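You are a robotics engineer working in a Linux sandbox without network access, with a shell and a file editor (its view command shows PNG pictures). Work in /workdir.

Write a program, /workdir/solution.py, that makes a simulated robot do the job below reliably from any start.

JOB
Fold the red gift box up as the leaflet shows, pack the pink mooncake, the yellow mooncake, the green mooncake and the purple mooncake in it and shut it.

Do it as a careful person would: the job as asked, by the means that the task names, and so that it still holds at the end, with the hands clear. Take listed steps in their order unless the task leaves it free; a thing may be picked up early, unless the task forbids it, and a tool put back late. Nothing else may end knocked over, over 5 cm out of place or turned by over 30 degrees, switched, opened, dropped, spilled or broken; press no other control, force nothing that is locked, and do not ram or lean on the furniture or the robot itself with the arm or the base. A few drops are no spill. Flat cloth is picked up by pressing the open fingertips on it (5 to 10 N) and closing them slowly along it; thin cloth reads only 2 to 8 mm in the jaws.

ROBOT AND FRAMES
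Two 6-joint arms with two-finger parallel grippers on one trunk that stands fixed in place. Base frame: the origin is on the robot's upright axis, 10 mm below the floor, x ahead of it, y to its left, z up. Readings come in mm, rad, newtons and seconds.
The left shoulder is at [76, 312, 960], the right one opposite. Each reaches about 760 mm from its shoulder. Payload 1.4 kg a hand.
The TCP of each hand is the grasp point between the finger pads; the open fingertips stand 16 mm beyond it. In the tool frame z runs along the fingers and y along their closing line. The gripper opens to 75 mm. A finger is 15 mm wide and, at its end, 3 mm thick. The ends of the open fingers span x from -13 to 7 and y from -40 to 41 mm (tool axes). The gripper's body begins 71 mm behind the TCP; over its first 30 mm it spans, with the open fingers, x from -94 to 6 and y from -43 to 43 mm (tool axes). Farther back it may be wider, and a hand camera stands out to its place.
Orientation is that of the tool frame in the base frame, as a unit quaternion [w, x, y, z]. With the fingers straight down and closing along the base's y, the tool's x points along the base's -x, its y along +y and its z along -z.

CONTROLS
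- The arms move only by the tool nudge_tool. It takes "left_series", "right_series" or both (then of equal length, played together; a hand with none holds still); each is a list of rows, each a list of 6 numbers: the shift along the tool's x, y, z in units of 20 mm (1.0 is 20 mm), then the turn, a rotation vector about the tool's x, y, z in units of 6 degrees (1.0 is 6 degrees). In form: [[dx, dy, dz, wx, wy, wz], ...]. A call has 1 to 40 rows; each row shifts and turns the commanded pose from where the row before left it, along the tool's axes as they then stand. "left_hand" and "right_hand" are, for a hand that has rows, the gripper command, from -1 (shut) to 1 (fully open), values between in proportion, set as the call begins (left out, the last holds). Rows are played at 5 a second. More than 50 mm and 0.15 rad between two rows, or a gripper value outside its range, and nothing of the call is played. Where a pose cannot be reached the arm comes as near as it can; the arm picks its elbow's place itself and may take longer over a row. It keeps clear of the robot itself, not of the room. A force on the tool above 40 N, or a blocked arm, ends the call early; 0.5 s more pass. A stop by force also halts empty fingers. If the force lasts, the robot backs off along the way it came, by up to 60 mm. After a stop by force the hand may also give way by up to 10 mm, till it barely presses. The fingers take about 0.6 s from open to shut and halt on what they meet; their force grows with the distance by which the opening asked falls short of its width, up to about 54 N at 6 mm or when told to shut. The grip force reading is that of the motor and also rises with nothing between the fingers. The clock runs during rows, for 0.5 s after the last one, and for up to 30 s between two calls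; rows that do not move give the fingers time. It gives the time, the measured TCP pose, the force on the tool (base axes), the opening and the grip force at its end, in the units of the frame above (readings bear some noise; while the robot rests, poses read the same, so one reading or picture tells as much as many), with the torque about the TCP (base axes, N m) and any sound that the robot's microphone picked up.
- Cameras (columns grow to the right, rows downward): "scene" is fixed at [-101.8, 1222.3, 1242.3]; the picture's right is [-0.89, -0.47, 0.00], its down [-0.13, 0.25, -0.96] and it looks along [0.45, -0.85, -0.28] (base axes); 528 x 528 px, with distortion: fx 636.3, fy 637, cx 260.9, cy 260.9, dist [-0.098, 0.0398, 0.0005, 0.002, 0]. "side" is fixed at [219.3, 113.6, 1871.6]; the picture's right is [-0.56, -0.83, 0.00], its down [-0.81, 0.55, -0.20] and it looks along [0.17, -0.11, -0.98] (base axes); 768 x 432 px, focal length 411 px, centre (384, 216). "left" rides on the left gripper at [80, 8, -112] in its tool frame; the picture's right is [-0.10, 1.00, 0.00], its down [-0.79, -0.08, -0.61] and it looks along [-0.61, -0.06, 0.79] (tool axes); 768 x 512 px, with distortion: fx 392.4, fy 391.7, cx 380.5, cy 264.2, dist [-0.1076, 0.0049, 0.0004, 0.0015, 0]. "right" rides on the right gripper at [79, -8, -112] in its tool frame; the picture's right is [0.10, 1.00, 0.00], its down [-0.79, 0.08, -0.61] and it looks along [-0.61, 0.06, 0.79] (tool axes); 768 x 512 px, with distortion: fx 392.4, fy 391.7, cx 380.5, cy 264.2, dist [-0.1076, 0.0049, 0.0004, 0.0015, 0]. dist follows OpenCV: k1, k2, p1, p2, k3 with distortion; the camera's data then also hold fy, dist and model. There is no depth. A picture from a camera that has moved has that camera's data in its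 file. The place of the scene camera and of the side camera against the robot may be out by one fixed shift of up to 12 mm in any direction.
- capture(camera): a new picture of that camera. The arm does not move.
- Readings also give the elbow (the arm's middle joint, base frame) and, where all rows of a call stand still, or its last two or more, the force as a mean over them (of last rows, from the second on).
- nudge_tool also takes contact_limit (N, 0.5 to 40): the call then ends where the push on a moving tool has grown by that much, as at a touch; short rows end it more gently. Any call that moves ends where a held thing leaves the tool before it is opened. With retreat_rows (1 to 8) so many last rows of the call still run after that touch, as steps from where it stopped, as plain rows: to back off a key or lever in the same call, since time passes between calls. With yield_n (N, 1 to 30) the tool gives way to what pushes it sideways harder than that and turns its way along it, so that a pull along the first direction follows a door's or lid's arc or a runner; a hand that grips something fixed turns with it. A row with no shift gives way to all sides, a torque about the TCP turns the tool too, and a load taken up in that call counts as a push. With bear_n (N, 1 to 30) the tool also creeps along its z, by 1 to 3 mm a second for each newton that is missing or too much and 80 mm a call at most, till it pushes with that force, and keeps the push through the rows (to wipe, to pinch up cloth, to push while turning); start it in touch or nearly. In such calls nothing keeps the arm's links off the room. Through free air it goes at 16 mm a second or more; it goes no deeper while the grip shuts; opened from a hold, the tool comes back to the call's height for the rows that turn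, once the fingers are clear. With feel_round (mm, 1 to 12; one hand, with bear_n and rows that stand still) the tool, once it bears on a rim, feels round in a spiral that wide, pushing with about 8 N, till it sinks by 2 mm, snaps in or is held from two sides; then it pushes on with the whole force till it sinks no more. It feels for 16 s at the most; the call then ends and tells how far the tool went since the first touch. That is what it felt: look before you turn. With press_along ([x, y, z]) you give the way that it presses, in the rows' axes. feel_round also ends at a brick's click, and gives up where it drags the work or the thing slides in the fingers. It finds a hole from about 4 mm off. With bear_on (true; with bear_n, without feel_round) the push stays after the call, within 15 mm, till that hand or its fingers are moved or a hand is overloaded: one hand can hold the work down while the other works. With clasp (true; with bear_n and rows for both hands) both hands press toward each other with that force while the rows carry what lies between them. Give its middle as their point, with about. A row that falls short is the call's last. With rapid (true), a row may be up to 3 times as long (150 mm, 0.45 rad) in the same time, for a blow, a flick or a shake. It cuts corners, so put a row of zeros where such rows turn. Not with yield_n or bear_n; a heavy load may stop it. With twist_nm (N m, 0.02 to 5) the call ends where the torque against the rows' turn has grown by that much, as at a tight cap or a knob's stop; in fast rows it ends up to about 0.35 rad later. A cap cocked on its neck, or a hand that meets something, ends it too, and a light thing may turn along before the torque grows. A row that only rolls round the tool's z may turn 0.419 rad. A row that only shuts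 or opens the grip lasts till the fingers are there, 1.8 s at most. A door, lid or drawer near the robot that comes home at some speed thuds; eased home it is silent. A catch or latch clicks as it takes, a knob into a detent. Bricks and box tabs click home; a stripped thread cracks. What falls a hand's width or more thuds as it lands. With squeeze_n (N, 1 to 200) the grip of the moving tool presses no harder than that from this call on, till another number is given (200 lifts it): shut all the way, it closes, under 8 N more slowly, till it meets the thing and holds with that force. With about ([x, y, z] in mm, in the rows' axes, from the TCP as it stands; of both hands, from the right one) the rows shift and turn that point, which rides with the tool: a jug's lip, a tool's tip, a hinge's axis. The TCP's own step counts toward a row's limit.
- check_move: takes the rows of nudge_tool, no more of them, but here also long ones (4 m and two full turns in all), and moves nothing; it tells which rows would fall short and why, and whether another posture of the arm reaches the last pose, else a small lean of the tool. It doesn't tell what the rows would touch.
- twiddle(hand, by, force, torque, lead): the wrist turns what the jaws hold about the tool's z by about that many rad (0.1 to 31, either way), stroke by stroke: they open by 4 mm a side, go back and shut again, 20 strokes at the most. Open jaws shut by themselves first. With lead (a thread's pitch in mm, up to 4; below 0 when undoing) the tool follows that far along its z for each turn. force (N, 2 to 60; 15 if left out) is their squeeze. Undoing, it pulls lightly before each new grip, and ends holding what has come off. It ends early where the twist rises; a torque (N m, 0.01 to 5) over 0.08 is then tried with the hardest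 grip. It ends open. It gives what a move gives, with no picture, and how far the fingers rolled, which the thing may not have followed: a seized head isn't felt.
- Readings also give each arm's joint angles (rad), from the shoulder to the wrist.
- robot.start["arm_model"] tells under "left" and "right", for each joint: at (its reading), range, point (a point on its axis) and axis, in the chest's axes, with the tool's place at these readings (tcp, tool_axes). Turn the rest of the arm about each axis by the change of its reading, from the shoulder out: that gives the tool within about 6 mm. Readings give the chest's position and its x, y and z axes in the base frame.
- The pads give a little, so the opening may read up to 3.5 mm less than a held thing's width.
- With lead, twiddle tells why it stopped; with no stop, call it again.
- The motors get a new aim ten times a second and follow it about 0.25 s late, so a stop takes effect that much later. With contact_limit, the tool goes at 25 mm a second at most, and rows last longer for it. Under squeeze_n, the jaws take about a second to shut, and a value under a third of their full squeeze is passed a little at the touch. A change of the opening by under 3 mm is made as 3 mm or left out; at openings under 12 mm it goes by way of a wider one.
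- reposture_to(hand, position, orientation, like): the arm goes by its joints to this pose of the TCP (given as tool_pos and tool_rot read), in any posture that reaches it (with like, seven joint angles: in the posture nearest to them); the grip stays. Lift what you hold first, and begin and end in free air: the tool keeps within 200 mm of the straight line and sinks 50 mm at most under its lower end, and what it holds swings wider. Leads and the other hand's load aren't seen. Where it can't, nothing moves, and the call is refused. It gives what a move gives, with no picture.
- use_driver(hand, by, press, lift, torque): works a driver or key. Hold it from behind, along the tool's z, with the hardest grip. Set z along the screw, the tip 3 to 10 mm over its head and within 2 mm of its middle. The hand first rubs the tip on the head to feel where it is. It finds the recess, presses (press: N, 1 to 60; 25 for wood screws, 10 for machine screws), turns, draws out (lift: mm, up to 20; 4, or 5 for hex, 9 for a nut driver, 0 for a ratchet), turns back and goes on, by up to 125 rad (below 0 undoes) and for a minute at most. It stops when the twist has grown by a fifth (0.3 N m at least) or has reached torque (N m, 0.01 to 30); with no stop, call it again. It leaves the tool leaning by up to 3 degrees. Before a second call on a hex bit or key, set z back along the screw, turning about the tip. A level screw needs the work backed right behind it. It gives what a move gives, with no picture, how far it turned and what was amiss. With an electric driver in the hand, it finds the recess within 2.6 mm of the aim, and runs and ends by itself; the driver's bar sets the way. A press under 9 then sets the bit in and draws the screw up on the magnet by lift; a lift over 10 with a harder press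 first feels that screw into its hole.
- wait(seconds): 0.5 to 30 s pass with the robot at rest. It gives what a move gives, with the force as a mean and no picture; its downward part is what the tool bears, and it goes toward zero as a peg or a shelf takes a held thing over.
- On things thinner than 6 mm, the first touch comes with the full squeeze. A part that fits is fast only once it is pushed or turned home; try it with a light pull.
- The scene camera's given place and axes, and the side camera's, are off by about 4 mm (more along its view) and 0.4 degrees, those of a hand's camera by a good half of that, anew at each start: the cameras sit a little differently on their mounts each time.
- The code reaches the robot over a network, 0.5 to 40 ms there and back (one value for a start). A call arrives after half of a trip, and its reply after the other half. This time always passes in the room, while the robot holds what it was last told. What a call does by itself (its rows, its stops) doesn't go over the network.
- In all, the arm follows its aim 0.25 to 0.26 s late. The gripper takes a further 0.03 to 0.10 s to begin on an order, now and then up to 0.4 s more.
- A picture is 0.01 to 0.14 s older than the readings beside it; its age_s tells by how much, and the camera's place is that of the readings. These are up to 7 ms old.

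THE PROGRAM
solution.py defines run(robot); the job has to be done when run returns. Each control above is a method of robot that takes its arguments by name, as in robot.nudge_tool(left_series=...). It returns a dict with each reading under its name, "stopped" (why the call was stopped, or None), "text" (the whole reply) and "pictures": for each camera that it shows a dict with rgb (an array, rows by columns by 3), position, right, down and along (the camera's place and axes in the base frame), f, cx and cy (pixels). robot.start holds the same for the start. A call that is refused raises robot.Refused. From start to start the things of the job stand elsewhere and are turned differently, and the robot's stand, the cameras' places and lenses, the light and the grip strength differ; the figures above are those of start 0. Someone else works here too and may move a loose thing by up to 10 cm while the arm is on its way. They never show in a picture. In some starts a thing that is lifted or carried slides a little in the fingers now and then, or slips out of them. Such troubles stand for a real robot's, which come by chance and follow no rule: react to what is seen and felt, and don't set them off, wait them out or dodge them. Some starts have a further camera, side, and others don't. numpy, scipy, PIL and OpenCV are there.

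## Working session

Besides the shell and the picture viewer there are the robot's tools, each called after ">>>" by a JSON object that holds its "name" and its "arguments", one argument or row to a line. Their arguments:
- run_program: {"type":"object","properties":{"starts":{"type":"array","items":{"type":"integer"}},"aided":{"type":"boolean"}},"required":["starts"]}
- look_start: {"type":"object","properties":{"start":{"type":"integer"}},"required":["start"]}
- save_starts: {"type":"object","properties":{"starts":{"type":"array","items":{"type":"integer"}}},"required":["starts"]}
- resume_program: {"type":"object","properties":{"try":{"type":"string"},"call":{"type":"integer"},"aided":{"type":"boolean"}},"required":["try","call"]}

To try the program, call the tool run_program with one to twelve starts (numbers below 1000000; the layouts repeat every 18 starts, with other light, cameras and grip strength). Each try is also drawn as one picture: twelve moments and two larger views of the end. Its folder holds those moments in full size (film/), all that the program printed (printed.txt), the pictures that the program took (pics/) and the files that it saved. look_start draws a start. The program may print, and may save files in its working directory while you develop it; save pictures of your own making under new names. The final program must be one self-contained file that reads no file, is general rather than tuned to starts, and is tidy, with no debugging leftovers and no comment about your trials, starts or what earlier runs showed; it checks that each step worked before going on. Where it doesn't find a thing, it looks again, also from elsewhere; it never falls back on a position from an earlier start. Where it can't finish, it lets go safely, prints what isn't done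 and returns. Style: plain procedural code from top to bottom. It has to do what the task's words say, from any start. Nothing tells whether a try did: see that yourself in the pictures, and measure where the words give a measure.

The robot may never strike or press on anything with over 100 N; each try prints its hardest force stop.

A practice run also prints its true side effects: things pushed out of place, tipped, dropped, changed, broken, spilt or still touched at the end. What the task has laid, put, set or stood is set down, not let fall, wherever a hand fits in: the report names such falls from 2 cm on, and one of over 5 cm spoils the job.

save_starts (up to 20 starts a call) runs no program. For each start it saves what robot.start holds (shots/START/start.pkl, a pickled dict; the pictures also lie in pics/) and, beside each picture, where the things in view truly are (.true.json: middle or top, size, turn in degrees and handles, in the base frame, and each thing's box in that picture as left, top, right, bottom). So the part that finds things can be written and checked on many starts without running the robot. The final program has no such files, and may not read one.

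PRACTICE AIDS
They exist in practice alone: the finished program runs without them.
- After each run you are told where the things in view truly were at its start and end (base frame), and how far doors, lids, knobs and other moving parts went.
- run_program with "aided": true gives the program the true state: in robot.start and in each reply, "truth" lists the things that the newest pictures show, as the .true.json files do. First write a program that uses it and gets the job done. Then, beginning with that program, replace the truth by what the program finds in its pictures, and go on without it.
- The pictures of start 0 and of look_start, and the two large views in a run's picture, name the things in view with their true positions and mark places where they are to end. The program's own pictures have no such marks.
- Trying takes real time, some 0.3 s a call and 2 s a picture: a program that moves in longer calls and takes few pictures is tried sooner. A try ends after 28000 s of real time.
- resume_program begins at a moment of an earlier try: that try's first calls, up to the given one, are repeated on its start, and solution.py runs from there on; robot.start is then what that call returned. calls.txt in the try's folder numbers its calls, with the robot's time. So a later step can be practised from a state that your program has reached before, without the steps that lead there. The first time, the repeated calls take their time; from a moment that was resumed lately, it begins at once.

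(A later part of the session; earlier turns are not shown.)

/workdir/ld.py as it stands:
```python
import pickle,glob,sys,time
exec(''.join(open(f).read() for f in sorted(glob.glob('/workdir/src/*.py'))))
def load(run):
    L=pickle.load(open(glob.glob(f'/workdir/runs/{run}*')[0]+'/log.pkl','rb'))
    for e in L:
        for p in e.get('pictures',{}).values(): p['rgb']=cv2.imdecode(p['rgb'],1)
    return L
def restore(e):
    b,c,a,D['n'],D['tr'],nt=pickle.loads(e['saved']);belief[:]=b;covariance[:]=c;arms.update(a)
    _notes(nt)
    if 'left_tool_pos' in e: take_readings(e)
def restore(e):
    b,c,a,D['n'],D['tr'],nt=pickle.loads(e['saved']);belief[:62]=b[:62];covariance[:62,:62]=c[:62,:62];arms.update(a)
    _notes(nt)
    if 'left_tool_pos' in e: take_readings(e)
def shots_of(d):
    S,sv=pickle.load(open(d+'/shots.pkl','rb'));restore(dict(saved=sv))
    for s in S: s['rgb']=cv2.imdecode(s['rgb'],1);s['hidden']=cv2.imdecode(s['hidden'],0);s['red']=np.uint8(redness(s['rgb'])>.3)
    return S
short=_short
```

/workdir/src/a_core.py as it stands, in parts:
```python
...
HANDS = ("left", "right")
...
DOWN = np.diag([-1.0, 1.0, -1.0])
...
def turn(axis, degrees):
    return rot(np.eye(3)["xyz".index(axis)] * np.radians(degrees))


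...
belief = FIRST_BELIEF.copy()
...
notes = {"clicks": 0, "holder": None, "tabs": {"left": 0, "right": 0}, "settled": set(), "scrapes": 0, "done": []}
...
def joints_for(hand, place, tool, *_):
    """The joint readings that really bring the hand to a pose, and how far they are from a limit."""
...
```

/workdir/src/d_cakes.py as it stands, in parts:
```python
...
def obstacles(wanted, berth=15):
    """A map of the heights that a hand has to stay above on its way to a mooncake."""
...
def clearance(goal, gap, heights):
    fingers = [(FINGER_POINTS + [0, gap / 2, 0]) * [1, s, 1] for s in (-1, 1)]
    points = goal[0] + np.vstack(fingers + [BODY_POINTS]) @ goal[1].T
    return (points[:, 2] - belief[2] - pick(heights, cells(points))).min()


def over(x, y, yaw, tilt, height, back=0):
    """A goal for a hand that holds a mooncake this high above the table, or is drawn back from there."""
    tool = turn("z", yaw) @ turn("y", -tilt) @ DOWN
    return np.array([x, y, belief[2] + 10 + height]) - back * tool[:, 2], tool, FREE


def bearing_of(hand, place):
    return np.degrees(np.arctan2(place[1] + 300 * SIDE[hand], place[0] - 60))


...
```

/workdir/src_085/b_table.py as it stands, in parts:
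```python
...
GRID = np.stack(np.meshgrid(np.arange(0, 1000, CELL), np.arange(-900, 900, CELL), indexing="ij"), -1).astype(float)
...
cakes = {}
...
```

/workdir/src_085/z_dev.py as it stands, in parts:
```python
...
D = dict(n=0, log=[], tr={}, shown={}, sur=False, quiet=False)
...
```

>>> {"name": "run_program", "arguments": {
  "starts": [37,38,41,42,45,47,48,51,52,53],
  "aided": true
}}

```text
start 37: the program ran to its end; ended at 631 s after 383 calls; force stops 0; side effects: none; picture: runs/086_start37/film.png
truly, at the start (base frame, mm): red gift box middle [435.0, 36.0, 747.0], turned -54.0 degrees; pink mooncake middle [550.0, -213.0, 758.0], turned 55.0 degrees; red gift box inside top [438.0, 39.0, 749.0], turned -54.0 degrees; yellow mooncake middle [751.0, -32.0, 758.0], turned 166.0 degrees; green mooncake middle [556.0, 353.0, 758.0], turned -143.0 degrees; purple mooncake middle [336.0, 297.0, 758.0], turned -109.0 degrees; red gift box front wall middle [360.0, -19.0, 747.0], turned to 0.0 degrees (shut 90.0, open 0.0); red gift box right front ear middle [428.0, -110.0, 747.0], turned to -0.0 degrees (shut 90.0, open 0.0); red gift box left inner wall middle [327.0, 183.0, 747.0], turned to 0.0 degrees (shut 90.0, open 0.0); red gift box left wall top middle [346.0, 157.0, 747.0], turned to 0.0 degrees (shut 90.0, open 0.0); red gift box left outer wall middle [365.0, 131.0, 747.0], turned to 0.0 degrees (shut 90.0, open 0.0); red gift box left front ear middle [294.0, 73.0, 747.0], turned to -0.0 degrees (shut 90.0, open 0.0); red gift box left back ear middle [442.0, 182.0, 747.0], turned to 0.0 degrees (shut 90.0, open 0.0); red gift box right outer wall middle [505.0, -58.0, 747.0], turned to 0.0 degrees (shut 90.0,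 open 0.0); red gift box right wall top middle [524.0, -84.0, 747.0], turned to 0.0 degrees (shut 90.0, open 0.0); red gift box right inner wall middle [543.0, -110.0, 747.0], turned to 0.0 degrees (shut 90.0, open 0.0)
truly, at the end (base frame, mm): red gift box middle [384.0, 17.0, 747.0], turned -89.0 degrees; pink mooncake middle [415.0, -13.0, 761.0], turned 2.0 degrees; red gift box inside top [388.0, 17.0, 749.0], turned -89.0 degrees; yellow mooncake middle [751.0, -32.0, 758.0], turned 166.0 degrees; green mooncake middle [556.0, 353.0, 758.0], turned -143.0 degrees; purple mooncake middle [343.0, 392.0, 758.0], turned -72.0 degrees; red gift box left lid wing middle [464.0, 117.0, 867.0], turned to 0.2 degrees (shut 90.0, open 0.0); red gift box right lid wing middle [462.0, -79.0, 869.0], turned to 16.0 degrees (shut 90.0, open 0.0); red gift box left wall top middle [383.0, 102.0, 806.0], turned to 80.7 degrees (shut 90.0, open 0.0); red gift box right wall top middle [386.0, -68.0, 806.0], turned to 80.2 degrees (shut 90.0, open 0.0); red gift box left outer wall middle [383.0, 106.0, 777.0], turned to 89.6 degrees (shut 90.0, open 0.0); red gift box right outer wall middle [386.0, -71.0, 777.0], turned to 89.6 degrees (shut 90.0, open 0.0); red gift box left back ear middle [419.0, 103.0, 775.0], turned to 89.6 degrees (shut 90.0, open 0.0); red gift box left inner wall middle [383.0, 99.0, 778.0], turned to 98.5 degrees (shut 90.0, open 0.0); red gift box right inner wall middle [386.0, -64.0, 778.0], turned to 99.0 degrees (shut 90.0, open 0.0); red gift box right back ear middle [422.0, -67.0, 775.0], turned to 89.6 degrees (shut 90.0, open 0.0)
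truly, parts that move: red gift box front wall turns from 90 (shut) to 0 (open) degrees: 0 at the start, 0 to 127.7 on the way, 89 at the end; red gift box right front ear turns from 90 (shut) to 0 (open) degrees: -0 at the start, -0 to 153.1 on the way, 89.6 at the end; red gift box left inner wall turns from 90 (shut) to 0 (open) degrees: 0 at the start, 0 to 109.8 on the way, 98.5 at the end; red gift box left wall top turns from 90 (shut) to 0 (open) degrees: 0 at the start, 0 to 97.6 on the way, 80.7 at the end; red gift box left outer wall turns from 90 (shut) to 0 (open) degrees: 0 at the start, -0.1 to 90.7 on the way, 89.6 at the end; red gift box left front ear turns from 90 (shut) to 0 (open) degrees: -0 at the start, -0 to 154.3 on the way, 89.6 at the end; red gift box left back ear turns from 90 (shut) to 0 (open) degrees: 0 at the start, -46 to 137.3 on the way, 89.6 at the end; red gift box right outer wall turns from 90 (shut) to 0 (open) degrees: 0 at the start, 0 to 90.5 on the way, 89.6 at the end
Trouble: the yellow mooncake is out of reach
Trouble: the yellow mooncake is out of reach
Trouble: the yellow mooncake is out of reach

start 38: the program ran to its end; ended at 889 s after 513 calls; force stops 0; side effects: none; picture: runs/086_start38/film.png
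truly, at the start (base frame, mm): red gift box middle [308.0, 19.0, 738.0], turned -83.0 degrees; pink mooncake middle [507.0, -232.0, 749.0], turned -104.0 degrees; red gift box inside top [312.0, 19.0, 740.0], turned -83.0 degrees; yellow mooncake middle [612.0, -121.0, 749.0], turned -147.0 degrees; green mooncake middle [393.0, 332.0, 749.0], turned -173.0 degrees; purple mooncake middle [520.0, 343.0, 749.0], turned 131.0 degrees; red gift box right wall top middle [326.0, -130.0, 738.0], turned to 0.0 degrees (shut 90.0, open 0.0); red gift box right outer wall middle [322.0, -98.0, 738.0], turned to 0.0 degrees (shut 90.0, open 0.0); red gift box right inner wall middle [330.0, -161.0, 738.0], turned to 0.0 degrees (shut 90.0, open 0.0); red gift box right front ear middle [231.0, -105.0, 738.0], turned to -0.0 degrees (shut 90.0, open 0.0); red gift box right back ear middle [413.0, -82.0, 738.0], turned to 0.0 degrees (shut 90.0, open 0.0); red gift box front wall middle [216.0, 7.0, 738.0], turned to 0.0 degrees (shut 90.0, open 0.0); red gift box back wall middle [400.0, 30.0, 738.0], turned to -0.0 degrees (shut 90.0, open 0.0); red gift box right lid wing middle [505.0, -56.0, 738.0], turned to 0.0 degrees (shut 90.0, open 0.0); red gift box lid middle [491.0, 42.0, 738.0], turned to -0.0 degrees (shut 90.0, open 0.0); red gift box left outer wall middle [293.0, 136.0, 738.0], turned to 0.0 degrees (shut 90.0, open 0.0)
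truly, at the end (base frame, mm): red gift box middle [414.0, 5.0, 738.0], turned -91.0 degrees; red gift box left wall top middle [416.0, 90.0, 797.0], turned to 80.3 degrees (shut 90.0, open 0.0); red gift box right wall top middle [412.0, -81.0, 797.0], turned to 80.3 degrees (shut 90.0, open 0.0); red gift box left outer wall middle [416.0, 93.0, 767.0], turned to 89.6 degrees (shut 90.0, open 0.0); red gift box left inner wall middle [416.0, 86.0, 769.0], turned to 98.8 degrees (shut 90.0, open 0.0); red gift box right outer wall middle [412.0, -84.0, 767.0], turned to 89.6 degrees (shut 90.0, open 0.0); red gift box right inner wall middle [413.0, -77.0, 769.0], turned to 98.9 degrees (shut 90.0, open 0.0)
truly, parts that move: red gift box right wall top turns from 90 (shut) to 0 (open) degrees: 0 at the start, 0 to 98.2 on the way, 80.3 at the end; red gift box right outer wall turns from 90 (shut) to 0 (open) degrees: 0 at the start, 0 to 90.7 on the way, 89.6 at the end; red gift box right inner wall turns from 90 (shut) to 0 (open) degrees: 0 at the start, 0 to 109.4 on the way, 98.9 at the end; red gift box right front ear turns from 90 (shut) to 0 (open) degrees: -0 at the start, -0 to 155.1 on the way, 89.6 at the end; red gift box right back ear turns from 90 (shut) to 0 (open) degrees: 0 at the start, -43.2 to 140.5 on the way, 89.6 at the end; red gift box front wall turns from 90 (shut) to 0 (open) degrees: 0 at the start, 0 to 127.1 on the way, 89.1 at the end; red gift box back wall turns from 90 (shut) to 0 (open) degrees: -0 at the start, -0.1 to 152.5 on the way, 91.3 at the end; red gift box right lid wing turns from 90 (shut) to 0 (open) degrees: 0 at the start, 0 to 172 on the way, 96.4 at the end

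start 41: the program ran to its end; ended at 938 s after 535 calls; force stops 0; side effects: none; picture: runs/086_start41/film.png
truly, at the start (base frame, mm): red gift box middle [434.0, -126.0, 741.0], turned 14.0 degrees; pink mooncake middle [453.0, -355.0, 752.0], turned -56.0 degrees; red gift box inside top [433.0, -122.0, 743.0], turned 14.0 degrees; yellow mooncake middle [325.0, -306.0, 752.0], turned -94.0 degrees; green mooncake middle [618.0, 198.0, 752.0], turned -134.0 degrees; purple mooncake middle [615.0, 21.0, 752.0], turned -7.0 degrees; red gift box tuck flap middle [369.0, 138.0, 741.0], turned to -0.0 degrees (shut 90.0, open 0.0); red gift box left lid wing middle [294.0, 31.0, 741.0], turned to 0.0 degrees (shut 90.0, open 0.0); red gift box lid middle [390.0, 53.0, 741.0], turned to 0.0 degrees (shut 90.0, open 0.0); red gift box left front ear middle [346.0, -242.0, 741.0], turned to -0.0 degrees (shut 90.0, open 0.0); red gift box back wall middle [412.0, -36.0, 741.0], turned to -0.0 degrees (shut 90.0, open 0.0); red gift box left outer wall middle [320.0, -154.0, 741.0], turned to 0.0 degrees (shut 90.0, open 0.0); red gift box left wall top middle [289.0, -162.0, 741.0], turned to 0.0 degrees (shut 90.0, open 0.0); red gift box right lid wing middle [485.0, 78.0, 741.0], turned to 0.0 degrees (shut 90.0, open 0.0); red gift box left back ear middle [302.0, -64.0, 741.0], turned to 0.0 degrees (shut 90.0, open 0.0); red gift box left inner wall middle [258.0, -170.0, 741.0], turned to 0.0 degrees (shut 90.0, open 0.0)
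truly, at the end (base frame, mm): red gift box middle [399.0, 10.0, 741.0], turned -91.0 degrees; red gift box left wall top middle [399.0, 95.0, 799.0], turned to 85.3 degrees (shut 90.0, open 0.0); red gift box left outer wall middle [399.0, 99.0, 770.0], turned to 89.5 degrees (shut 90.0, open 0.0); red gift box right wall top middle [398.0, -75.0, 800.0], turned to 83.8 degrees (shut 90.0, open 0.0); red gift box left inner wall middle [399.0, 91.0, 771.0], turned to 94.0 degrees (shut 90.0, open 0.0); red gift box right outer wall middle [398.0, -78.0, 770.0], turned to 89.6 degrees (shut 90.0, open 0.0); red gift box right inner wall middle [398.0, -71.0, 771.0], turned to 95.5 degrees (shut 90.0, open 0.0); red gift box right lid wing middle [397.0, -64.0, 775.0], turned to 96.9 degrees (shut 90.0, open 0.0)
truly, parts that move: red gift box tuck flap turns from 90 (shut) to 0 (open) degrees: -0 at the start, -0.5 to 113 on the way, 88.8 at the end; red gift box left lid wing turns from 90 (shut) to 0 (open) degrees: 0 at the start, 0 to 172 on the way, 96.9 at the end; red gift box lid turns from 90 (shut) to 0 (open) degrees: 0 at the start, -34 to 90.8 on the way, 90.8 at the end; red gift box left front ear turns from 90 (shut) to 0 (open) degrees: -0 at the start, -0 to 154.6 on the way, 89.6 at the end; red gift box back wall turns from 90 (shut) to 0 (open) degrees: -0 at the start, -0.1 to 153.4 on the way, 91.3 at the end; red gift box left outer wall turns from 90 (shut) to 0 (open) degrees: 0 at the start, -0.1 to 90.6 on the way, 89.5 at the end; red gift box left wall top turns from 90 (shut) to 0 (open) degrees: 0 at the start, 0 to 97.8 on the way, 85.3 at the end; red gift box right lid wing turns from 90 (shut) to 0 (open) degrees: 0 at the start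, 0 to 172 on the way, 96.9 at the end

start 42: the program ran to its end; ended at 872 s after 495 calls; force stops 0; side effects: none; picture: runs/086_start42/film.png
truly, at the start (base frame, mm): red gift box middle [415.0, -82.0, 746.0], turned -81.0 degrees; pink mooncake middle [655.0, -297.0, 756.0], turned 113.0 degrees; red gift box inside top [419.0, -81.0, 747.0], turned -81.0 degrees; yellow mooncake middle [468.0, -390.0, 756.0], turned 42.0 degrees; green mooncake middle [372.0, 247.0, 756.0], turned 126.0 degrees; purple mooncake middle [613.0, 218.0, 756.0], turned -167.0 degrees; red gift box right front ear middle [343.0, -209.0, 746.0], turned to -0.0 degrees (shut 90.0, open 0.0); red gift box front wall middle [323.0, -97.0, 746.0], turned to 0.0 degrees (shut 90.0, open 0.0); red gift box right outer wall middle [434.0, -198.0, 746.0], turned to 0.0 degrees (shut 90.0, open 0.0); red gift box right wall top middle [439.0, -230.0, 746.0], turned to 0.0 degrees (shut 90.0, open 0.0); red gift box right inner wall middle [444.0, -261.0, 746.0], turned to 0.0 degrees (shut 90.0, open 0.0); red gift box left front ear middle [306.0, 15.0, 746.0], turned to -0.0 degrees (shut 90.0, open 0.0); red gift box right back ear middle [524.0, -179.0, 746.0], turned to 0.0 degrees (shut 90.0, open 0.0); red gift box left inner wall middle [386.0, 97.0, 746.0], turned to 0.0 degrees (shut 90.0, open 0.0); red gift box left wall top middle [391.0, 66.0, 746.0], turned to 0.0 degrees (shut 90.0, open 0.0); red gift box back wall middle [507.0, -67.0, 746.0], turned to -0.0 degrees (shut 90.0, open 0.0)
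truly, at the end (base frame, mm): red gift box middle [406.0, 8.0, 746.0], turned -93.0 degrees; red gift box left wall top middle [411.0, 93.0, 804.0], turned to 84.0 degrees (shut 90.0, open 0.0); red gift box left outer wall middle [411.0, 96.0, 775.0], turned to 89.6 degrees (shut 90.0, open 0.0); red gift box right wall top middle [401.0, -78.0, 804.0], turned to 79.5 degrees (shut 90.0, open 0.0); red gift box left inner wall middle [410.0, 89.0, 776.0], turned to 95.3 degrees (shut 90.0, open 0.0); red gift box right outer wall middle [401.0, -81.0, 775.0], turned to 89.6 degrees (shut 90.0, open 0.0); red gift box right inner wall middle [402.0, -74.0, 776.0], turned to 99.6 degrees (shut 90.0, open 0.0)
truly, parts that move: red gift box right front ear turns from 90 (shut) to 0 (open) degrees: -0 at the start, -0 to 153.8 on the way, 89.6 at the end; red gift box front wall turns from 90 (shut) to 0 (open) degrees: 0 at the start, 0 to 127.3 on the way, 89.1 at the end; red gift box right outer wall turns from 90 (shut) to 0 (open) degrees: 0 at the start, 0 to 90.5 on the way, 89.6 at the end; red gift box right wall top turns from 90 (shut) to 0 (open) degrees: 0 at the start, 0 to 98.2 on the way, 79.5 at the end; red gift box right inner wall turns from 90 (shut) to 0 (open) degrees: 0 at the start, 0 to 109.6 on the way, 99.6 at the end; red gift box left front ear turns from 90 (shut) to 0 (open) degrees: -0 at the start, -0 to 154.3 on the way, 89.6 at the end; red gift box right back ear turns from 90 (shut) to 0 (open) degrees: 0 at the start, -48.2 to 139 on the way, 89.6 at the end; red gift box left inner wall turns from 90 (shut) to 0 (open) degrees: 0 at the start, 0 to 109.8 on the way, 95.3 at the end

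start 45: the program ran to its end; ended at 827 s after 481 calls; force stops 0; side effects: none; picture: runs/086_start45/film.png
truly, at the start (base frame, mm): red gift box middle [432.0, -23.0, 750.0], turned -123.0 degrees; pink mooncake middle [413.0, -262.0, 760.0], turned 157.0 degrees; red gift box inside top [436.0, -25.0, 751.0], turned -123.0 degrees; yellow mooncake middle [530.0, -316.0, 760.0], turned -65.0 degrees; green mooncake middle [608.0, 242.0, 760.0], turned 5.0 degrees; purple mooncake middle [535.0, 264.0, 760.0], turned -173.0 degrees; red gift box right inner wall middle [334.0, -176.0, 750.0], turned to 0.0 degrees (shut 90.0, open 0.0); red gift box right wall top middle [351.0, -149.0, 750.0], turned to 0.0 degrees (shut 90.0, open 0.0); red gift box right outer wall middle [369.0, -122.0, 750.0], turned to 0.0 degrees (shut 90.0, open 0.0); red gift box front wall middle [354.0, 27.0, 750.0], turned to 0.0 degrees (shut 90.0, open 0.0); red gift box right back ear middle [448.0, -168.0, 750.0], turned to 0.0 degrees (shut 90.0, open 0.0); red gift box left front ear middle [416.0, 122.0, 750.0], turned to -0.0 degrees (shut 90.0, open 0.0); red gift box right front ear middle [294.0, -69.0, 750.0], turned to -0.0 degrees (shut 90.0, open 0.0); red gift box left outer wall middle [496.0, 76.0, 750.0], turned to 0.0 degrees (shut 90.0, open 0.0); red gift box right lid wing middle [536.0, -207.0, 750.0], turned to 0.0 degrees (shut 90.0, open 0.0); red gift box back wall middle [511.0, -74.0, 750.0], turned to -0.0 degrees (shut 90.0, open 0.0)
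truly, at the end (base frame, mm): red gift box middle [397.0, 0.0, 750.0], turned -88.0 degrees; red gift box left wall top middle [393.0, 86.0, 809.0], turned to 80.6 degrees (shut 90.0, open 0.0); red gift box right wall top middle [400.0, -85.0, 808.0], turned to 83.6 degrees (shut 90.0, open 0.0); red gift box left outer wall middle [393.0, 89.0, 779.0], turned to 89.6 degrees (shut 90.0, open 0.0); red gift box right outer wall middle [400.0, -88.0, 779.0], turned to 89.6 degrees (shut 90.0, open 0.0); red gift box left inner wall middle [393.0, 82.0, 781.0], turned to 98.6 degrees (shut 90.0, open 0.0); red gift box right inner wall middle [400.0, -81.0, 780.0], turned to 95.6 degrees (shut 90.0, open 0.0); red gift box right lid wing middle [399.0, -74.0, 784.0], turned to 96.9 degrees (shut 90.0, open 0.0)
truly, parts that move: red gift box right inner wall turns from 90 (shut) to 0 (open) degrees: 0 at the start, 0 to 110.1 on the way, 95.6 at the end; red gift box right wall top turns from 90 (shut) to 0 (open) degrees: 0 at the start, 0 to 98.1 on the way, 83.6 at the end; red gift box right outer wall turns from 90 (shut) to 0 (open) degrees: 0 at the start, 0 to 90.6 on the way, 89.6 at the end; red gift box front wall turns from 90 (shut) to 0 (open) degrees: 0 at the start, 0 to 126.9 on the way, 89.1 at the end; red gift box right back ear turns from 90 (shut) to 0 (open) degrees: 0 at the start, -50.9 to 137.5 on the way, 89.6 at the end; red gift box left front ear turns from 90 (shut) to 0 (open) degrees: -0 at the start, -0 to 155.2 on the way, 89.6 at the end; red gift box right front ear turns from 90 (shut) to 0 (open) degrees: -0 at the start, -0 to 154.6 on the way, 89.6 at the end; red gift box left outer wall turns from 90 (shut) to 0 (open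) degrees: 0 at the start, -0.1 to 91 on the way, 89.6 at the end

start 47: the program ran to its end; ended at 953 s after 559 calls; force stops 0; side effects: none; picture: runs/086_start47/film.png
truly, at the start (base frame, mm): red gift box middle [423.0, 29.0, 751.0], turned 49.0 degrees; pink mooncake middle [402.0, -220.0, 761.0], turned -53.0 degrees; red gift box inside top [420.0, 31.0, 752.0], turned 49.0 degrees; yellow mooncake middle [518.0, -167.0, 761.0], turned -28.0 degrees; green mooncake middle [264.0, 449.0, 761.0], turned 153.0 degrees; purple mooncake middle [392.0, 368.0, 761.0], turned -93.0 degrees; red gift box left inner wall middle [304.0, -109.0, 751.0], turned to 0.0 degrees (shut 90.0, open 0.0); red gift box left back ear middle [279.0, 3.0, 751.0], turned to 0.0 degrees (shut 90.0, open 0.0); red gift box left wall top middle [325.0, -84.0, 751.0], turned to 0.0 degrees (shut 90.0, open 0.0); red gift box right lid wing middle [347.0, 225.0, 751.0], turned to 0.0 degrees (shut 90.0, open 0.0); red gift box left outer wall middle [346.0, -60.0, 751.0], turned to 0.0 degrees (shut 90.0, open 0.0); red gift box right back ear middle [428.0, 174.0, 751.0], turned to 0.0 degrees (shut 90.0, open 0.0); red gift box left lid wing middle [218.0, 76.0, 751.0], turned to 0.0 degrees (shut 90.0, open 0.0); red gift box lid middle [284.0, 150.0, 751.0], turned to 0.0 degrees (shut 90.0, open 0.0); red gift box left front ear middle [418.0, -117.0, 751.0], turned to -0.0 degrees (shut 90.0, open 0.0); red gift box tuck flap middle [218.0, 207.0, 751.0], turned to -0.0 degrees (shut 90.0, open 0.0)
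truly, at the end (base frame, mm): red gift box middle [400.0, -2.0, 751.0], turned -89.0 degrees; red gift box right wall top middle [401.0, -87.0, 809.0], turned to 81.4 degrees (shut 90.0, open 0.0); red gift box left wall top middle [399.0, 83.0, 810.0], turned to 80.4 degrees (shut 90.0, open 0.0); red gift box right outer wall middle [401.0, -90.0, 780.0], turned to 89.6 degrees (shut 90.0, open 0.0); red gift box left outer wall middle [399.0, 87.0, 780.0], turned to 89.6 degrees (shut 90.0, open 0.0); red gift box right inner wall middle [401.0, -83.0, 781.0], turned to 97.9 degrees (shut 90.0, open 0.0); red gift box left inner wall middle [399.0, 79.0, 781.0], turned to 98.8 degrees (shut 90.0, open 0.0)
truly, parts that move: red gift box left inner wall turns from 90 (shut) to 0 (open) degrees: 0 at the start, 0 to 110.1 on the way, 98.8 at the end; red gift box left back ear turns from 90 (shut) to 0 (open) degrees: 0 at the start, -43.3 to 138.8 on the way, 89.6 at the end; red gift box left wall top turns from 90 (shut) to 0 (open) degrees: 0 at the start, 0 to 98.5 on the way, 80.4 at the end; red gift box right lid wing turns from 90 (shut) to 0 (open) degrees: 0 at the start, 0 to 172 on the way, 97.7 at the end; red gift box left outer wall turns from 90 (shut) to 0 (open) degrees: 0 at the start, -0.1 to 90.8 on the way, 89.6 at the end; red gift box right back ear turns from 90 (shut) to 0 (open) degrees: 0 at the start, -43.3 to 138.8 on the way, 89.6 at the end; red gift box left lid wing turns from 90 (shut) to 0 (open) degrees: 0 at the start, 0 to 172 on the way, 97.6 at the end; red gift box lid turns from 90 (shut) to 0 (open) degrees: 0 at the start, -32.1 to 90.8 on the way, 90.8 at the end

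start 48: the program ran to its end; ended at 878 s after 507 calls; force stops 0; side effects: none; picture: runs/086_start48/film.png
truly, at the start (base frame, mm): red gift box middle [325.0, -49.0, 744.0], turned -95.0 degrees; pink mooncake middle [542.0, -263.0, 755.0], turned -159.0 degrees; red gift box inside top [329.0, -49.0, 746.0], turned -95.0 degrees; yellow mooncake middle [437.0, -266.0, 755.0], turned -117.0 degrees; green mooncake middle [521.0, 348.0, 755.0], turned -92.0 degrees; purple mooncake middle [374.0, 293.0, 755.0], turned -5.0 degrees; red gift box left wall top middle [339.0, 100.0, 744.0], turned to 0.0 degrees (shut 90.0, open 0.0); red gift box left inner wall middle [342.0, 132.0, 744.0], turned to 0.0 degrees (shut 90.0, open 0.0); red gift box left outer wall middle [336.0, 68.0, 744.0], turned to 0.0 degrees (shut 90.0, open 0.0); red gift box left front ear middle [245.0, 72.0, 744.0], turned to -0.0 degrees (shut 90.0, open 0.0); red gift box left back ear middle [427.0, 55.0, 744.0], turned to 0.0 degrees (shut 90.0, open 0.0); red gift box right outer wall middle [314.0, -166.0, 744.0], turned to 0.0 degrees (shut 90.0, open 0.0); red gift box right wall top middle [311.0, -198.0, 744.0], turned to 0.0 degrees (shut 90.0, open 0.0); red gift box right inner wall middle [308.0, -230.0, 744.0], turned to 0.0 degrees (shut 90.0, open 0.0); red gift box right front ear middle [223.0, -153.0, 744.0], turned to -0.0 degrees (shut 90.0, open 0.0); red gift box front wall middle [233.0, -40.0, 744.0], turned to 0.0 degrees (shut 90.0, open 0.0)
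truly, at the end (base frame, mm): red gift box middle [412.0, -4.0, 744.0], turned -88.0 degrees; red gift box right wall top middle [415.0, -89.0, 803.0], turned to 81.4 degrees (shut 90.0, open 0.0); red gift box left wall top middle [409.0, 81.0, 803.0], turned to 85.2 degrees (shut 90.0, open 0.0); red gift box right outer wall middle [415.0, -92.0, 773.0], turned to 89.6 degrees (shut 90.0, open 0.0); red gift box left outer wall middle [409.0, 85.0, 773.0], turned to 89.5 degrees (shut 90.0, open 0.0); red gift box right inner wall middle [415.0, -85.0, 775.0], turned to 97.8 degrees (shut 90.0, open 0.0); red gift box left inner wall middle [409.0, 77.0, 774.0], turned to 94.0 degrees (shut 90.0, open 0.0)
truly, parts that move: red gift box left wall top turns from 90 (shut) to 0 (open) degrees: 0 at the start, 0 to 97.8 on the way, 85.2 at the end; red gift box left inner wall turns from 90 (shut) to 0 (open) degrees: 0 at the start, 0 to 110 on the way, 94 at the end; red gift box left outer wall turns from 90 (shut) to 0 (open) degrees: 0 at the start, -0.1 to 90.8 on the way, 89.5 at the end; red gift box left front ear turns from 90 (shut) to 0 (open) degrees: -0 at the start, -0 to 152.9 on the way, 89.6 at the end; red gift box left back ear turns from 90 (shut) to 0 (open) degrees: 0 at the start, -33.2 to 138 on the way, 89.6 at the end; red gift box right outer wall turns from 90 (shut) to 0 (open) degrees: 0 at the start, 0 to 90.5 on the way, 89.6 at the end; red gift box right wall top turns from 90 (shut) to 0 (open) degrees: 0 at the start, 0 to 98.2 on the way, 81.4 at the end; red gift box right inner wall turns from 90 (shut) to 0 (open) degrees: 0 at the start, 0 to 109.9 on the way, 97.8 at the end

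start 51: the program ran to its end; ended at 857 s after 486 calls; force stops 0; side effects: none; picture: runs/086_start51/film.png
truly, at the start (base frame, mm): red gift box middle [399.0, -73.0, 732.0], turned -108.0 degrees; pink mooncake middle [511.0, -329.0, 743.0], turned -73.0 degrees; red gift box inside top [403.0, -75.0, 734.0], turned -108.0 degrees; yellow mooncake middle [417.0, -377.0, 743.0], turned 32.0 degrees; green mooncake middle [412.0, 222.0, 743.0], turned -31.0 degrees; purple mooncake middle [582.0, 131.0, 743.0], turned -31.0 degrees; red gift box left front ear middle [348.0, 63.0, 732.0], turned to -0.0 degrees (shut 90.0, open 0.0); red gift box left wall top middle [446.0, 69.0, 732.0], turned to 0.0 degrees (shut 90.0, open 0.0); red gift box left outer wall middle [436.0, 38.0, 732.0], turned to 0.0 degrees (shut 90.0, open 0.0); red gift box left inner wall middle [457.0, 99.0, 732.0], turned to 0.0 degrees (shut 90.0, open 0.0); red gift box front wall middle [311.0, -44.0, 732.0], turned to 0.0 degrees (shut 90.0, open 0.0); red gift box right inner wall middle [341.0, -246.0, 732.0], turned to 0.0 degrees (shut 90.0, open 0.0); red gift box right wall top middle [351.0, -215.0, 732.0], turned to 0.0 degrees (shut 90.0, open 0.0); red gift box right outer wall middle [362.0, -185.0, 732.0], turned to 0.0 degrees (shut 90.0, open 0.0); red gift box right front ear middle [276.0, -152.0, 732.0], turned to -0.0 degrees (shut 90.0, open 0.0); red gift box right back ear middle [450.0, -210.0, 732.0], turned to 0.0 degrees (shut 90.0, open 0.0)
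truly, at the end (base frame, mm): red gift box middle [392.0, 4.0, 732.0], turned -92.0 degrees; red gift box left wall top middle [394.0, 89.0, 791.0], turned to 81.4 degrees (shut 90.0, open 0.0); red gift box right wall top middle [389.0, -81.0, 791.0], turned to 82.7 degrees (shut 90.0, open 0.0); red gift box left outer wall middle [395.0, 92.0, 762.0], turned to 89.6 degrees (shut 90.0, open 0.0); red gift box right outer wall middle [389.0, -85.0, 762.0], turned to 89.6 degrees (shut 90.0, open 0.0); red gift box left inner wall middle [394.0, 85.0, 763.0], turned to 97.8 degrees (shut 90.0, open 0.0); red gift box right inner wall middle [389.0, -78.0, 763.0], turned to 96.5 degrees (shut 90.0, open 0.0)
truly, parts that move: red gift box left front ear turns from 90 (shut) to 0 (open) degrees: -0 at the start, -0 to 153.3 on the way, 89.6 at the end; red gift box left wall top turns from 90 (shut) to 0 (open) degrees: 0 at the start, 0 to 97.6 on the way, 81.4 at the end; red gift box left outer wall turns from 90 (shut) to 0 (open) degrees: 0 at the start, -0.1 to 90.6 on the way, 89.6 at the end; red gift box left inner wall turns from 90 (shut) to 0 (open) degrees: 0 at the start, 0 to 110.1 on the way, 97.8 at the end; red gift box front wall turns from 90 (shut) to 0 (open) degrees: 0 at the start, 0 to 127.3 on the way, 89.1 at the end; red gift box right inner wall turns from 90 (shut) to 0 (open) degrees: 0 at the start, 0 to 109.5 on the way, 96.5 at the end; red gift box right wall top turns from 90 (shut) to 0 (open) degrees: 0 at the start, 0 to 98.3 on the way, 82.7 at the end; red gift box right outer wall turns from 90 (shut) to 0 (open) degrees: 0 at the start, 0 to 90.5 on the way, 89.6 at the end

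start 52: the program ran to its end; ended at 906 s after 522 calls; force stops 0; side effects: none; picture: runs/086_start52/film.png
truly, at the start (base frame, mm): red gift box middle [463.0, 6.0, 735.0], turned -93.0 degrees; pink mooncake middle [563.0, -191.0, 745.0], turned 88.0 degrees; red gift box inside top [467.0, 6.0, 736.0], turned -93.0 degrees; yellow mooncake middle [578.0, -303.0, 745.0], turned -139.0 degrees; green mooncake middle [577.0, 230.0, 745.0], turned -24.0 degrees; purple mooncake middle [441.0, 344.0, 745.0], turned 151.0 degrees; red gift box right front ear middle [366.0, -103.0, 735.0], turned to -0.0 degrees (shut 90.0, open 0.0); red gift box front wall middle [371.0, 11.0, 735.0], turned to 0.0 degrees (shut 90.0, open 0.0); red gift box right outer wall middle [458.0, -111.0, 735.0], turned to 0.0 degrees (shut 90.0, open 0.0); red gift box right wall top middle [456.0, -143.0, 735.0], turned to 0.0 degrees (shut 90.0, open 0.0); red gift box left front ear middle [377.0, 124.0, 735.0], turned to -0.0 degrees (shut 90.0, open 0.0); red gift box right inner wall middle [455.0, -175.0, 735.0], turned to 0.0 degrees (shut 90.0, open 0.0); red gift box left outer wall middle [468.0, 124.0, 735.0], turned to 0.0 degrees (shut 90.0, open 0.0); red gift box left wall top middle [470.0, 156.0, 735.0], turned to 0.0 degrees (shut 90.0, open 0.0); red gift box left inner wall middle [471.0, 188.0, 735.0], turned to 0.0 degrees (shut 90.0, open 0.0); red gift box right back ear middle [550.0, -111.0, 735.0], turned to 0.0 degrees (shut 90.0, open 0.0)
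truly, at the end (base frame, mm): red gift box middle [406.0, 0.0, 735.0], turned -91.0 degrees; red gift box left wall top middle [408.0, 86.0, 794.0], turned to 80.9 degrees (shut 90.0, open 0.0); red gift box right wall top middle [404.0, -85.0, 794.0], turned to 80.7 degrees (shut 90.0, open 0.0); red gift box left outer wall middle [408.0, 89.0, 764.0], turned to 89.6 degrees (shut 90.0, open 0.0); red gift box right outer wall middle [404.0, -88.0, 764.0], turned to 89.6 degrees (shut 90.0, open 0.0); red gift box left inner wall middle [408.0, 82.0, 766.0], turned to 98.3 degrees (shut 90.0, open 0.0); red gift box right inner wall middle [404.0, -81.0, 766.0], turned to 98.5 degrees (shut 90.0, open 0.0)
truly, parts that move: red gift box right front ear turns from 90 (shut) to 0 (open) degrees: -0 at the start, -0 to 154.8 on the way, 89.6 at the end; red gift box front wall turns from 90 (shut) to 0 (open) degrees: 0 at the start, 0 to 126.8 on the way, 89.1 at the end; red gift box right outer wall turns from 90 (shut) to 0 (open) degrees: 0 at the start, 0 to 90.5 on the way, 89.6 at the end; red gift box right wall top turns from 90 (shut) to 0 (open) degrees: 0 at the start, 0 to 98.2 on the way, 80.7 at the end; red gift box left front ear turns from 90 (shut) to 0 (open) degrees: -0 at the start, -0 to 154.1 on the way, 89.6 at the end; red gift box right inner wall turns from 90 (shut) to 0 (open) degrees: 0 at the start, 0 to 109.4 on the way, 98.5 at the end; red gift box left outer wall turns from 90 (shut) to 0 (open) degrees: 0 at the start, -0.1 to 90.5 on the way, 89.6 at the end; red gift box left wall top turns from 90 (shut) to 0 (open) degrees: 0 at the start, 0 to 98.1 on the way, 80.9 at the end

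start 53: the program ran to its end; ended at 924 s after 517 calls; force stops 0; side effects: none; picture: runs/086_start53/film.png
truly, at the start (base frame, mm): red gift box middle [437.0, -249.0, 735.0], turned 15.0 degrees; pink mooncake middle [225.0, -467.0, 746.0], turned -168.0 degrees; red gift box inside top [436.0, -245.0, 737.0], turned 15.0 degrees; yellow mooncake middle [454.0, -611.0, 746.0], turned -156.0 degrees; green mooncake middle [553.0, -28.0, 746.0], turned 101.0 degrees; purple mooncake middle [574.0, 69.0, 746.0], turned 143.0 degrees; red gift box left front ear middle [351.0, -367.0, 735.0], turned to -0.0 degrees (shut 90.0, open 0.0); red gift box left inner wall middle [261.0, -295.0, 735.0], turned to 0.0 degrees (shut 90.0, open 0.0); red gift box left wall top middle [292.0, -287.0, 735.0], turned to 0.0 degrees (shut 90.0, open 0.0); red gift box left outer wall middle [324.0, -279.0, 735.0], turned to 0.0 degrees (shut 90.0, open 0.0); red gift box front wall middle [461.0, -339.0, 735.0], turned to 0.0 degrees (shut 90.0, open 0.0); red gift box left back ear middle [304.0, -189.0, 735.0], turned to 0.0 degrees (shut 90.0, open 0.0); red gift box back wall middle [414.0, -159.0, 735.0], turned to -0.0 degrees (shut 90.0, open 0.0); red gift box left lid wing middle [295.0, -94.0, 735.0], turned to 0.0 degrees (shut 90.0, open 0.0); red gift box right front ear middle [570.0, -309.0, 735.0], turned to -0.0 degrees (shut 90.0, open 0.0); red gift box right outer wall middle [551.0, -220.0, 735.0], turned to 0.0 degrees (shut 90.0, open 0.0)
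truly, at the end (base frame, mm): red gift box middle [398.0, -10.0, 735.0], turned -94.0 degrees; red gift box right wall top middle [392.0, -95.0, 794.0], turned to 80.8 degrees (shut 90.0, open 0.0); red gift box right outer wall middle [392.0, -98.0, 765.0], turned to 89.6 degrees (shut 90.0, open 0.0); red gift box left wall top middle [404.0, 75.0, 794.0], turned to 80.6 degrees (shut 90.0, open 0.0); red gift box right inner wall middle [392.0, -91.0, 766.0], turned to 98.4 degrees (shut 90.0, open 0.0); red gift box left outer wall middle [404.0, 79.0, 765.0], turned to 89.6 degrees (shut 90.0, open 0.0); red gift box left inner wall middle [404.0, 72.0, 766.0], turned to 98.6 degrees (shut 90.0, open 0.0)
truly, parts that move: red gift box left front ear turns from 90 (shut) to 0 (open) degrees: -0 at the start, -0 to 151.2 on the way, 89.6 at the end; red gift box left inner wall turns from 90 (shut) to 0 (open) degrees: 0 at the start, 0 to 109.8 on the way, 98.6 at the end; red gift box left wall top turns from 90 (shut) to 0 (open) degrees: 0 at the start, 0 to 97.7 on the way, 80.6 at the end; red gift box left outer wall turns from 90 (shut) to 0 (open) degrees: 0 at the start, -0.1 to 90.9 on the way, 89.6 at the end; red gift box front wall turns from 90 (shut) to 0 (open) degrees: 0 at the start, 0 to 127.3 on the way, 89.1 at the end; red gift box left back ear turns from 90 (shut) to 0 (open) degrees: 0 at the start, -57.6 to 139 on the way, 89.6 at the end; red gift box back wall turns from 90 (shut) to 0 (open) degrees: -0 at the start, -0 to 156.1 on the way, 91.3 at the end; red gift box left lid wing turns from 90 (shut) to 0 (open) degrees: 0 at the start, 0 to 172 on the way, 97.5 at the end
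```

```bash
cd /workdir && cat > lays.py <<'E'
import json,glob,numpy as np,os
R={}
for d in sorted(glob.glob('shots/*'),key=lambda d:int(d[6:])):
    T={}
    for f in glob.glob(d+'/**/*.true.json',recursive=True):
        j=json.load(open(f));j=j if isinstance(j,list) else j.get('things',j)
        for t in j: T[t['name']]=t
    b=T.get('red gift box');k=int(d[6:])
    far=max([min(np.hypot(t['centre'][0]-60,t['centre'][1]-s) for s in(300,-300)) for n,t in T.items() if 'mooncake' in n and 'goal' not in n] or [0])
    R.setdefault(k%18,{}).setdefault((int(b['centre'][0]),int(b['centre'][1]),int(b['yaw'])) if b else None,[]).append((k,int(far)))
for k in sorted(R): print(k,*['%s:%s far%d'%(p,','.join(str(a) for a,_ in v),max(f for _,f in v)) for p,v in R[k].items()])
E
python3 lays.py; python3 sm.py 086 | sed -E 's/ [0-9]+:([LR][BF]E[-0-9+]+,?)+//g' | cut -c1-600
```

```text
0 (467, 12, -39):0,18 far645
1 (333, -282, -99):1,19 far603
2 (308, 19, -83):2,20 far580
3 (452, -99, -93):3 far657 (452, -100, -93):21 far657
4 (421, 64, -78):4,22 far631
5 (434, -126, 14):5,23 far621
6 (415, -82, -81):6,24 far595
7 (440, -61, 112):7,25 far422
8 (445, -82, -70):8,26 far636
9 (432, -23, -123):9,27 far551
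10 (369, -25, -121):10,28 far573
11 (423, 29, 49):11,29 far476
12 (325, -49, -95):12,30 far483
13 (436, -150, -105):13,31 far678
14 (362, -106, -130):14,32 far638
15 (399, -73, -108):15,33 far548
16 (463, 6, -93):16,34 far521
17 (437, -249, 15):17,35 far563
37 |0 |55 |98 |131 |149 |167 |216 |249 c, c c, c |310 **MISHAP the yellow mooncake is out of reach **MISHAP the yellow mooncake is out of reach **MISHAP the yellow mooncake is out of reach **UNFINISHED packing the mooncakes t=631 L=-14 LIW=98 RIW=99 RLW=16
38 |0 |55 |117 |150 |168 |186 |235 |268 c, c c, c |335 |413 |490 t=889 L=91 LIW=99 LLW=96 RIW=99 RLW=96 TF=89
41 |0 |53 |143 |176 |194 |212 |261 |294 c, c c, c |357 |435 |512 t=938 L=91 LIW=94 LLW=97 RIW=96 RLW=97 TF=89
42 |0 |53 |89 |122 |140 |158 |207 |240 c, c c, c |303 |395 |472 t=872 L=91 LIW=95 LLW=97 RIW=100 RLW=97 TF=89
45 |0 |55 |87 |120 |138 |156 |205 |238 c, c c, c |305 |381 434:RLW55+15 445:RLW55+27 |458 t=827 L=91 LIW=99 LLW=97 RIW=96 RLW=97 TF=89
47 |0 |55 |160 |194 |212 |230 |279 |312 c, c c, c |381 |459 |536 t=953 L=91 LIW=99 LLW=98 RIW=98 RLW=98 TF=89
48 |0 |55 |98 |148 |166 |183 |232 |265 c, c c, c |329 |407 |484 t=878 L=91 LIW=94 LLW=96 RIW=98 RLW=96 TF=89
51 |0 |55 |89 |123 |141 |159 |208 |241 c, c c, c |312 |386 |463 t=857 L=91 LIW=98 LLW=98 RIW=96 RLW=98 TF=89
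52 |0 |55 |114 |163 |181 |199 |248 |281 c, c c, c |344 |422 475:RLW55+13 486:RLW55+14 |499 t=906 L=91 LIW=98 LLW=97 RIW=98 RLW=98 TF=89
53 |0 |45 |117 |150 |168 |186 |235 |268 c, c c, c |329 pu! |417 |494 t=924 L=91 LIW=99 LLW=98 RIW=98 RLW=98 TF=89
```

>>> {"name": "save_starts", "arguments": {
  "starts": [55,73,91,109,127,145,163,181]
}}

```text
shots/55: start.pkl, pics/000_scene.true.json, pics/000_right.true.json, pics/000_left.true.json, pics/000_side.true.json
shots/73: start.pkl, pics/000_scene.true.json, pics/000_right.true.json, pics/000_left.true.json, pics/000_side.true.json
shots/91: start.pkl, pics/000_scene.true.json, pics/000_right.true.json, pics/000_left.true.json, pics/000_side.true.json
shots/109: start.pkl, pics/000_scene.true.json, pics/000_right.true.json, pics/000_left.true.json, pics/000_side.true.json
shots/127: start.pkl, pics/000_scene.true.json, pics/000_right.true.json, pics/000_left.true.json, pics/000_side.true.json
shots/145: start.pkl, pics/000_scene.true.json, pics/000_right.true.json, pics/000_left.true.json, pics/000_side.true.json
shots/163: start.pkl, pics/000_scene.true.json, pics/000_right.true.json, pics/000_left.true.json, pics/000_side.true.json
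shots/181: start.pkl, pics/000_scene.true.json, pics/000_right.true.json, pics/000_left.true.json, pics/000_side.true.json
```

```bash
cd /workdir && python3 lays.py | sed -n 2p
```

```text
1 (333, -282, -99):1,19,55,73,91,127,145,163,181 far603 (435, 36, -54):109 far741
```

>>> {"name": "save_starts", "arguments": {
  "starts": [36,39,40,43,44,46,49,50,54,57,58,61,62,67,68,71,72,75,85,89]
}}

```text
shots/36: start.pkl, pics/000_scene.true.json, pics/000_right.true.json, pics/000_left.true.json, pics/000_side.true.json
shots/39: start.pkl, pics/000_scene.true.json, pics/000_right.true.json, pics/000_left.true.json, pics/000_side.true.json
shots/40: start.pkl, pics/000_scene.true.json, pics/000_right.true.json, pics/000_left.true.json, pics/000_side.true.json
shots/43: start.pkl, pics/000_scene.true.json, pics/000_right.true.json, pics/000_left.true.json, pics/000_side.true.json
shots/44: start.pkl, pics/000_scene.true.json, pics/000_right.true.json, pics/000_left.true.json, pics/000_side.true.json
shots/46: start.pkl, pics/000_scene.true.json, pics/000_right.true.json, pics/000_left.true.json, pics/000_side.true.json
shots/49: start.pkl, pics/000_scene.true.json, pics/000_right.true.json, pics/000_left.true.json, pics/000_side.true.json
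shots/50: start.pkl, pics/000_scene.true.json, pics/000_right.true.json, pics/000_left.true.json, pics/000_side.true.json
shots/54: start.pkl, pics/000_scene.true.json, pics/000_right.true.json, pics/000_left.true.json, pics/000_side.true.json
shots/57: start.pkl, pics/000_scene.true.json, pics/000_right.true.json, pics/000_left.true.json, pics/000_side.true.json
shots/58: start.pkl, pics/000_scene.true.json, pics/000_right.true.json, pics/000_left.true.json, pics/000_side.true.json
shots/61: start.pkl, pics/000_scene.true.json, pics/000_right.true.json, pics/000_left.true.json, pics/000_side.true.json
shots/62: start.pkl, pics/000_scene.true.json, pics/000_right.true.json, pics/000_left.true.json, pics/000_side.true.json
shots/67: start.pkl, pics/000_scene.true.json, pics/000_right.true.json, pics/000_left.true.json, pics/000_side.true.json
shots/68: start.pkl, pics/000_scene.true.json, pics/000_right.true.json, pics/000_left.true.json, pics/000_side.true.json
shots/71: start.pkl, pics/000_scene.true.json, pics/000_right.true.json, pics/000_left.true.json, pics/000_side.true.json
shots/72: start.pkl, pics/000_scene.true.json, pics/000_right.true.json, pics/000_left.true.json, pics/000_side.true.json
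shots/75: start.pkl, pics/000_scene.true.json, pics/000_right.true.json, pics/000_left.true.json, pics/000_side.true.json
shots/85: start.pkl, pics/000_scene.true.json, pics/000_right.true.json, pics/000_left.true.json, pics/000_side.true.json
shots/89: start.pkl, pics/000_scene.true.json, pics/000_right.true.json, pics/000_left.true.json, pics/000_side.true.json
```

```bash
cd /workdir && python3 lays.py | grep "far.*far"; python3 - <<'E'
from ld import *
L=load('086_start37');restore([e for e in L if e['n']==310][-1]);print(cakes,belief[:4],notes['edges'])
h=obstacles('yellow');c=cakes['yellow']
for hand in HANDS:
  b=bearing_of(hand,c)
  for t in (48,55,60,65,70,75):
    print(hand,t,int(b),*['%d:%.2f/%.0f'%(s,joints_for(hand,*over(*c[:2],b+s,t,0))[1],clearance(over(*c[:2],b+s,t,0),70,h)) for s in (-35,-20,-10,0,10,20,35)])
print([ (t['name'],t.get('centre'),t.get('size'),t.get('yaw')) for t in D['tr'].values() if 'leaf' in t.get('name','')], GRID[notes['leaflet']>0].min(0))
E
```

```text
1 (333, -282, -99):1,19,55,73,91,127,145,163,181 far603 (435, 36, -54):109 far741
3 (452, -99, -93):3 far657 (452, -100, -93):21,39,57,75 far657
17 (437, -249, 15):17,35,89 far563 (437, -250, 15):71 far563
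{'pink': array([ 555., -300.,    0.]), 'yellow': array([746.9, -33.3,  77. ]), 'green': array([554.4, 351.6,  35.9]), 'purple': array([345. , 390. ,  17.5])} [386.2  14.2 749.6 -89.6] (array([[ 1. ,  0.1],
       [-0.1,  1. ],
       [ 0.1, -1. ]]), array([ 314.1, -474.2, -515.8]))
left 48 -25 -35:-0.89/-10 -20:-0.70/-2 -10:-0.63/6 0:-0.61/6 10:-0.63/6 20:-0.71/6 35:-0.91/6
left 55 -25 -35:-0.69/-10 -20:-0.47/-4 -10:-0.40/-4 0:-0.37/-4 10:-0.40/-4 20:-0.48/-4 35:-0.71/-4
left 60 -25 -35:-0.56/-18 -20:-0.34/-18 -10:-0.25/-18 0:-0.23/-18 10:-0.26/-18 20:-0.35/-18 35:-0.58/-18
left 65 -25 -35:-0.46/-32 -20:-0.22/-32 -10:-0.13/-32 0:-0.11/-32 10:-0.14/-32 20:-0.23/-32 35:-0.47/-32
left 70 -25 -35:-0.37/-45 -20:-0.13/-45 -10:-0.04/-45 0:-0.01/-45 10:-0.04/-95 20:-0.14/-123 35:-0.39/-123
left 75 -25 -35:-0.30/-58 -20:-0.06/-58 -10:0.03/-58 0:0.06/-58 10:0.03/-145 20:-0.07/-145 35:-0.32/-145
right 48 21 -35:-0.70/6 -20:-0.50/6 -10:-0.42/6 0:-0.40/6 10:-0.42/6 20:-0.49/6 35:-0.69/6
right 55 21 -35:-0.50/-4 -20:-0.27/-4 -10:-0.19/-4 0:-0.17/-4 10:-0.19/-4 20:-0.27/-4 35:-0.49/-4
right 60 21 -35:-0.37/-18 -20:-0.14/-18 -10:-0.05/-18 0:-0.02/-18 10:-0.05/-18 20:-0.13/-18 35:-0.36/-18
right 65 21 -35:-0.26/-32 -20:-0.02/-32 -10:0.07/-32 0:0.10/-32 10:0.07/-32 20:-0.02/-32 35:-0.26/-32
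right 70 21 -35:-0.18/-123 -20:0.07/-116 -10:0.17/-123 0:0.20/-45 10:0.17/-45 20:0.08/-45 35:-0.17/-45
right 75 21 -35:-0.11/-145 -20:0.14/-145 -10:0.23/-145 0:0.27/-58 10:0.23/-58 20:0.14/-58 35:-0.11/-58
[] [740. -90.]
```

```bash
cd /workdir && python3 - <<'E'
from ld import *
L=load('086_start37');restore([e for e in L if e['n']==55][-1])
h=obstacles('yellow');c=cakes['yellow'];print(c,D['tr']['box leaflet'] if 'box leaflet' in D['tr'] else [k for k in D['tr'] if 'red' not in k])
hand='right';b=bearing_of(hand,c)
for spin in (90,-90,115,-115):
  for t in (55,60,65,70):
    tool=turn('z',b)@turn('y',-t)@DOWN@turn('z',spin)
    low=tool[:,1]*np.sign(tool[2,1])
    p=np.r_[c[:2],belief[2]+9]+37.5*low
    print(spin,t,'%.2f %.0f'%(joints_for(hand,p,tool)[1],clearance((p,tool),75,h*0)),'| shut %.2f'%joints_for(hand,np.r_[c[:2],belief[2]+14],tool)[1],'%.0f'%clearance((np.r_[c[:2],belief[2]+14],tool),0,h*0))
E
```

```text
[746.9 -33.3  77. ] ['pink mooncake', 'yellow mooncake', 'green mooncake', 'purple mooncake']
90 55 -0.15 7 | shut 0.05 1
90 60 -0.01 6 | shut 0.15 -7
90 65 0.10 6 | shut 0.22 -14
90 70 0.19 6 | shut 0.26 -22
-90 55 -0.15 7 | shut 0.05 1
-90 60 -0.01 6 | shut 0.15 -7
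-90 65 0.10 6 | shut 0.22 -14
-90 70 0.19 6 | shut 0.26 -22
115 55 -0.04 -4 | shut 0.09 -27
115 60 0.07 -12 | shut 0.09 -36
115 65 0.09 -20 | shut 0.08 -45
115 70 0.09 -27 | shut 0.08 -54
-115 55 -0.04 -4 | shut 0.10 -27
-115 60 0.07 -12 | shut 0.09 -36
-115 65 0.10 -20 | shut 0.09 -45
-115 70 0.09 -27 | shut 0.08 -54
```

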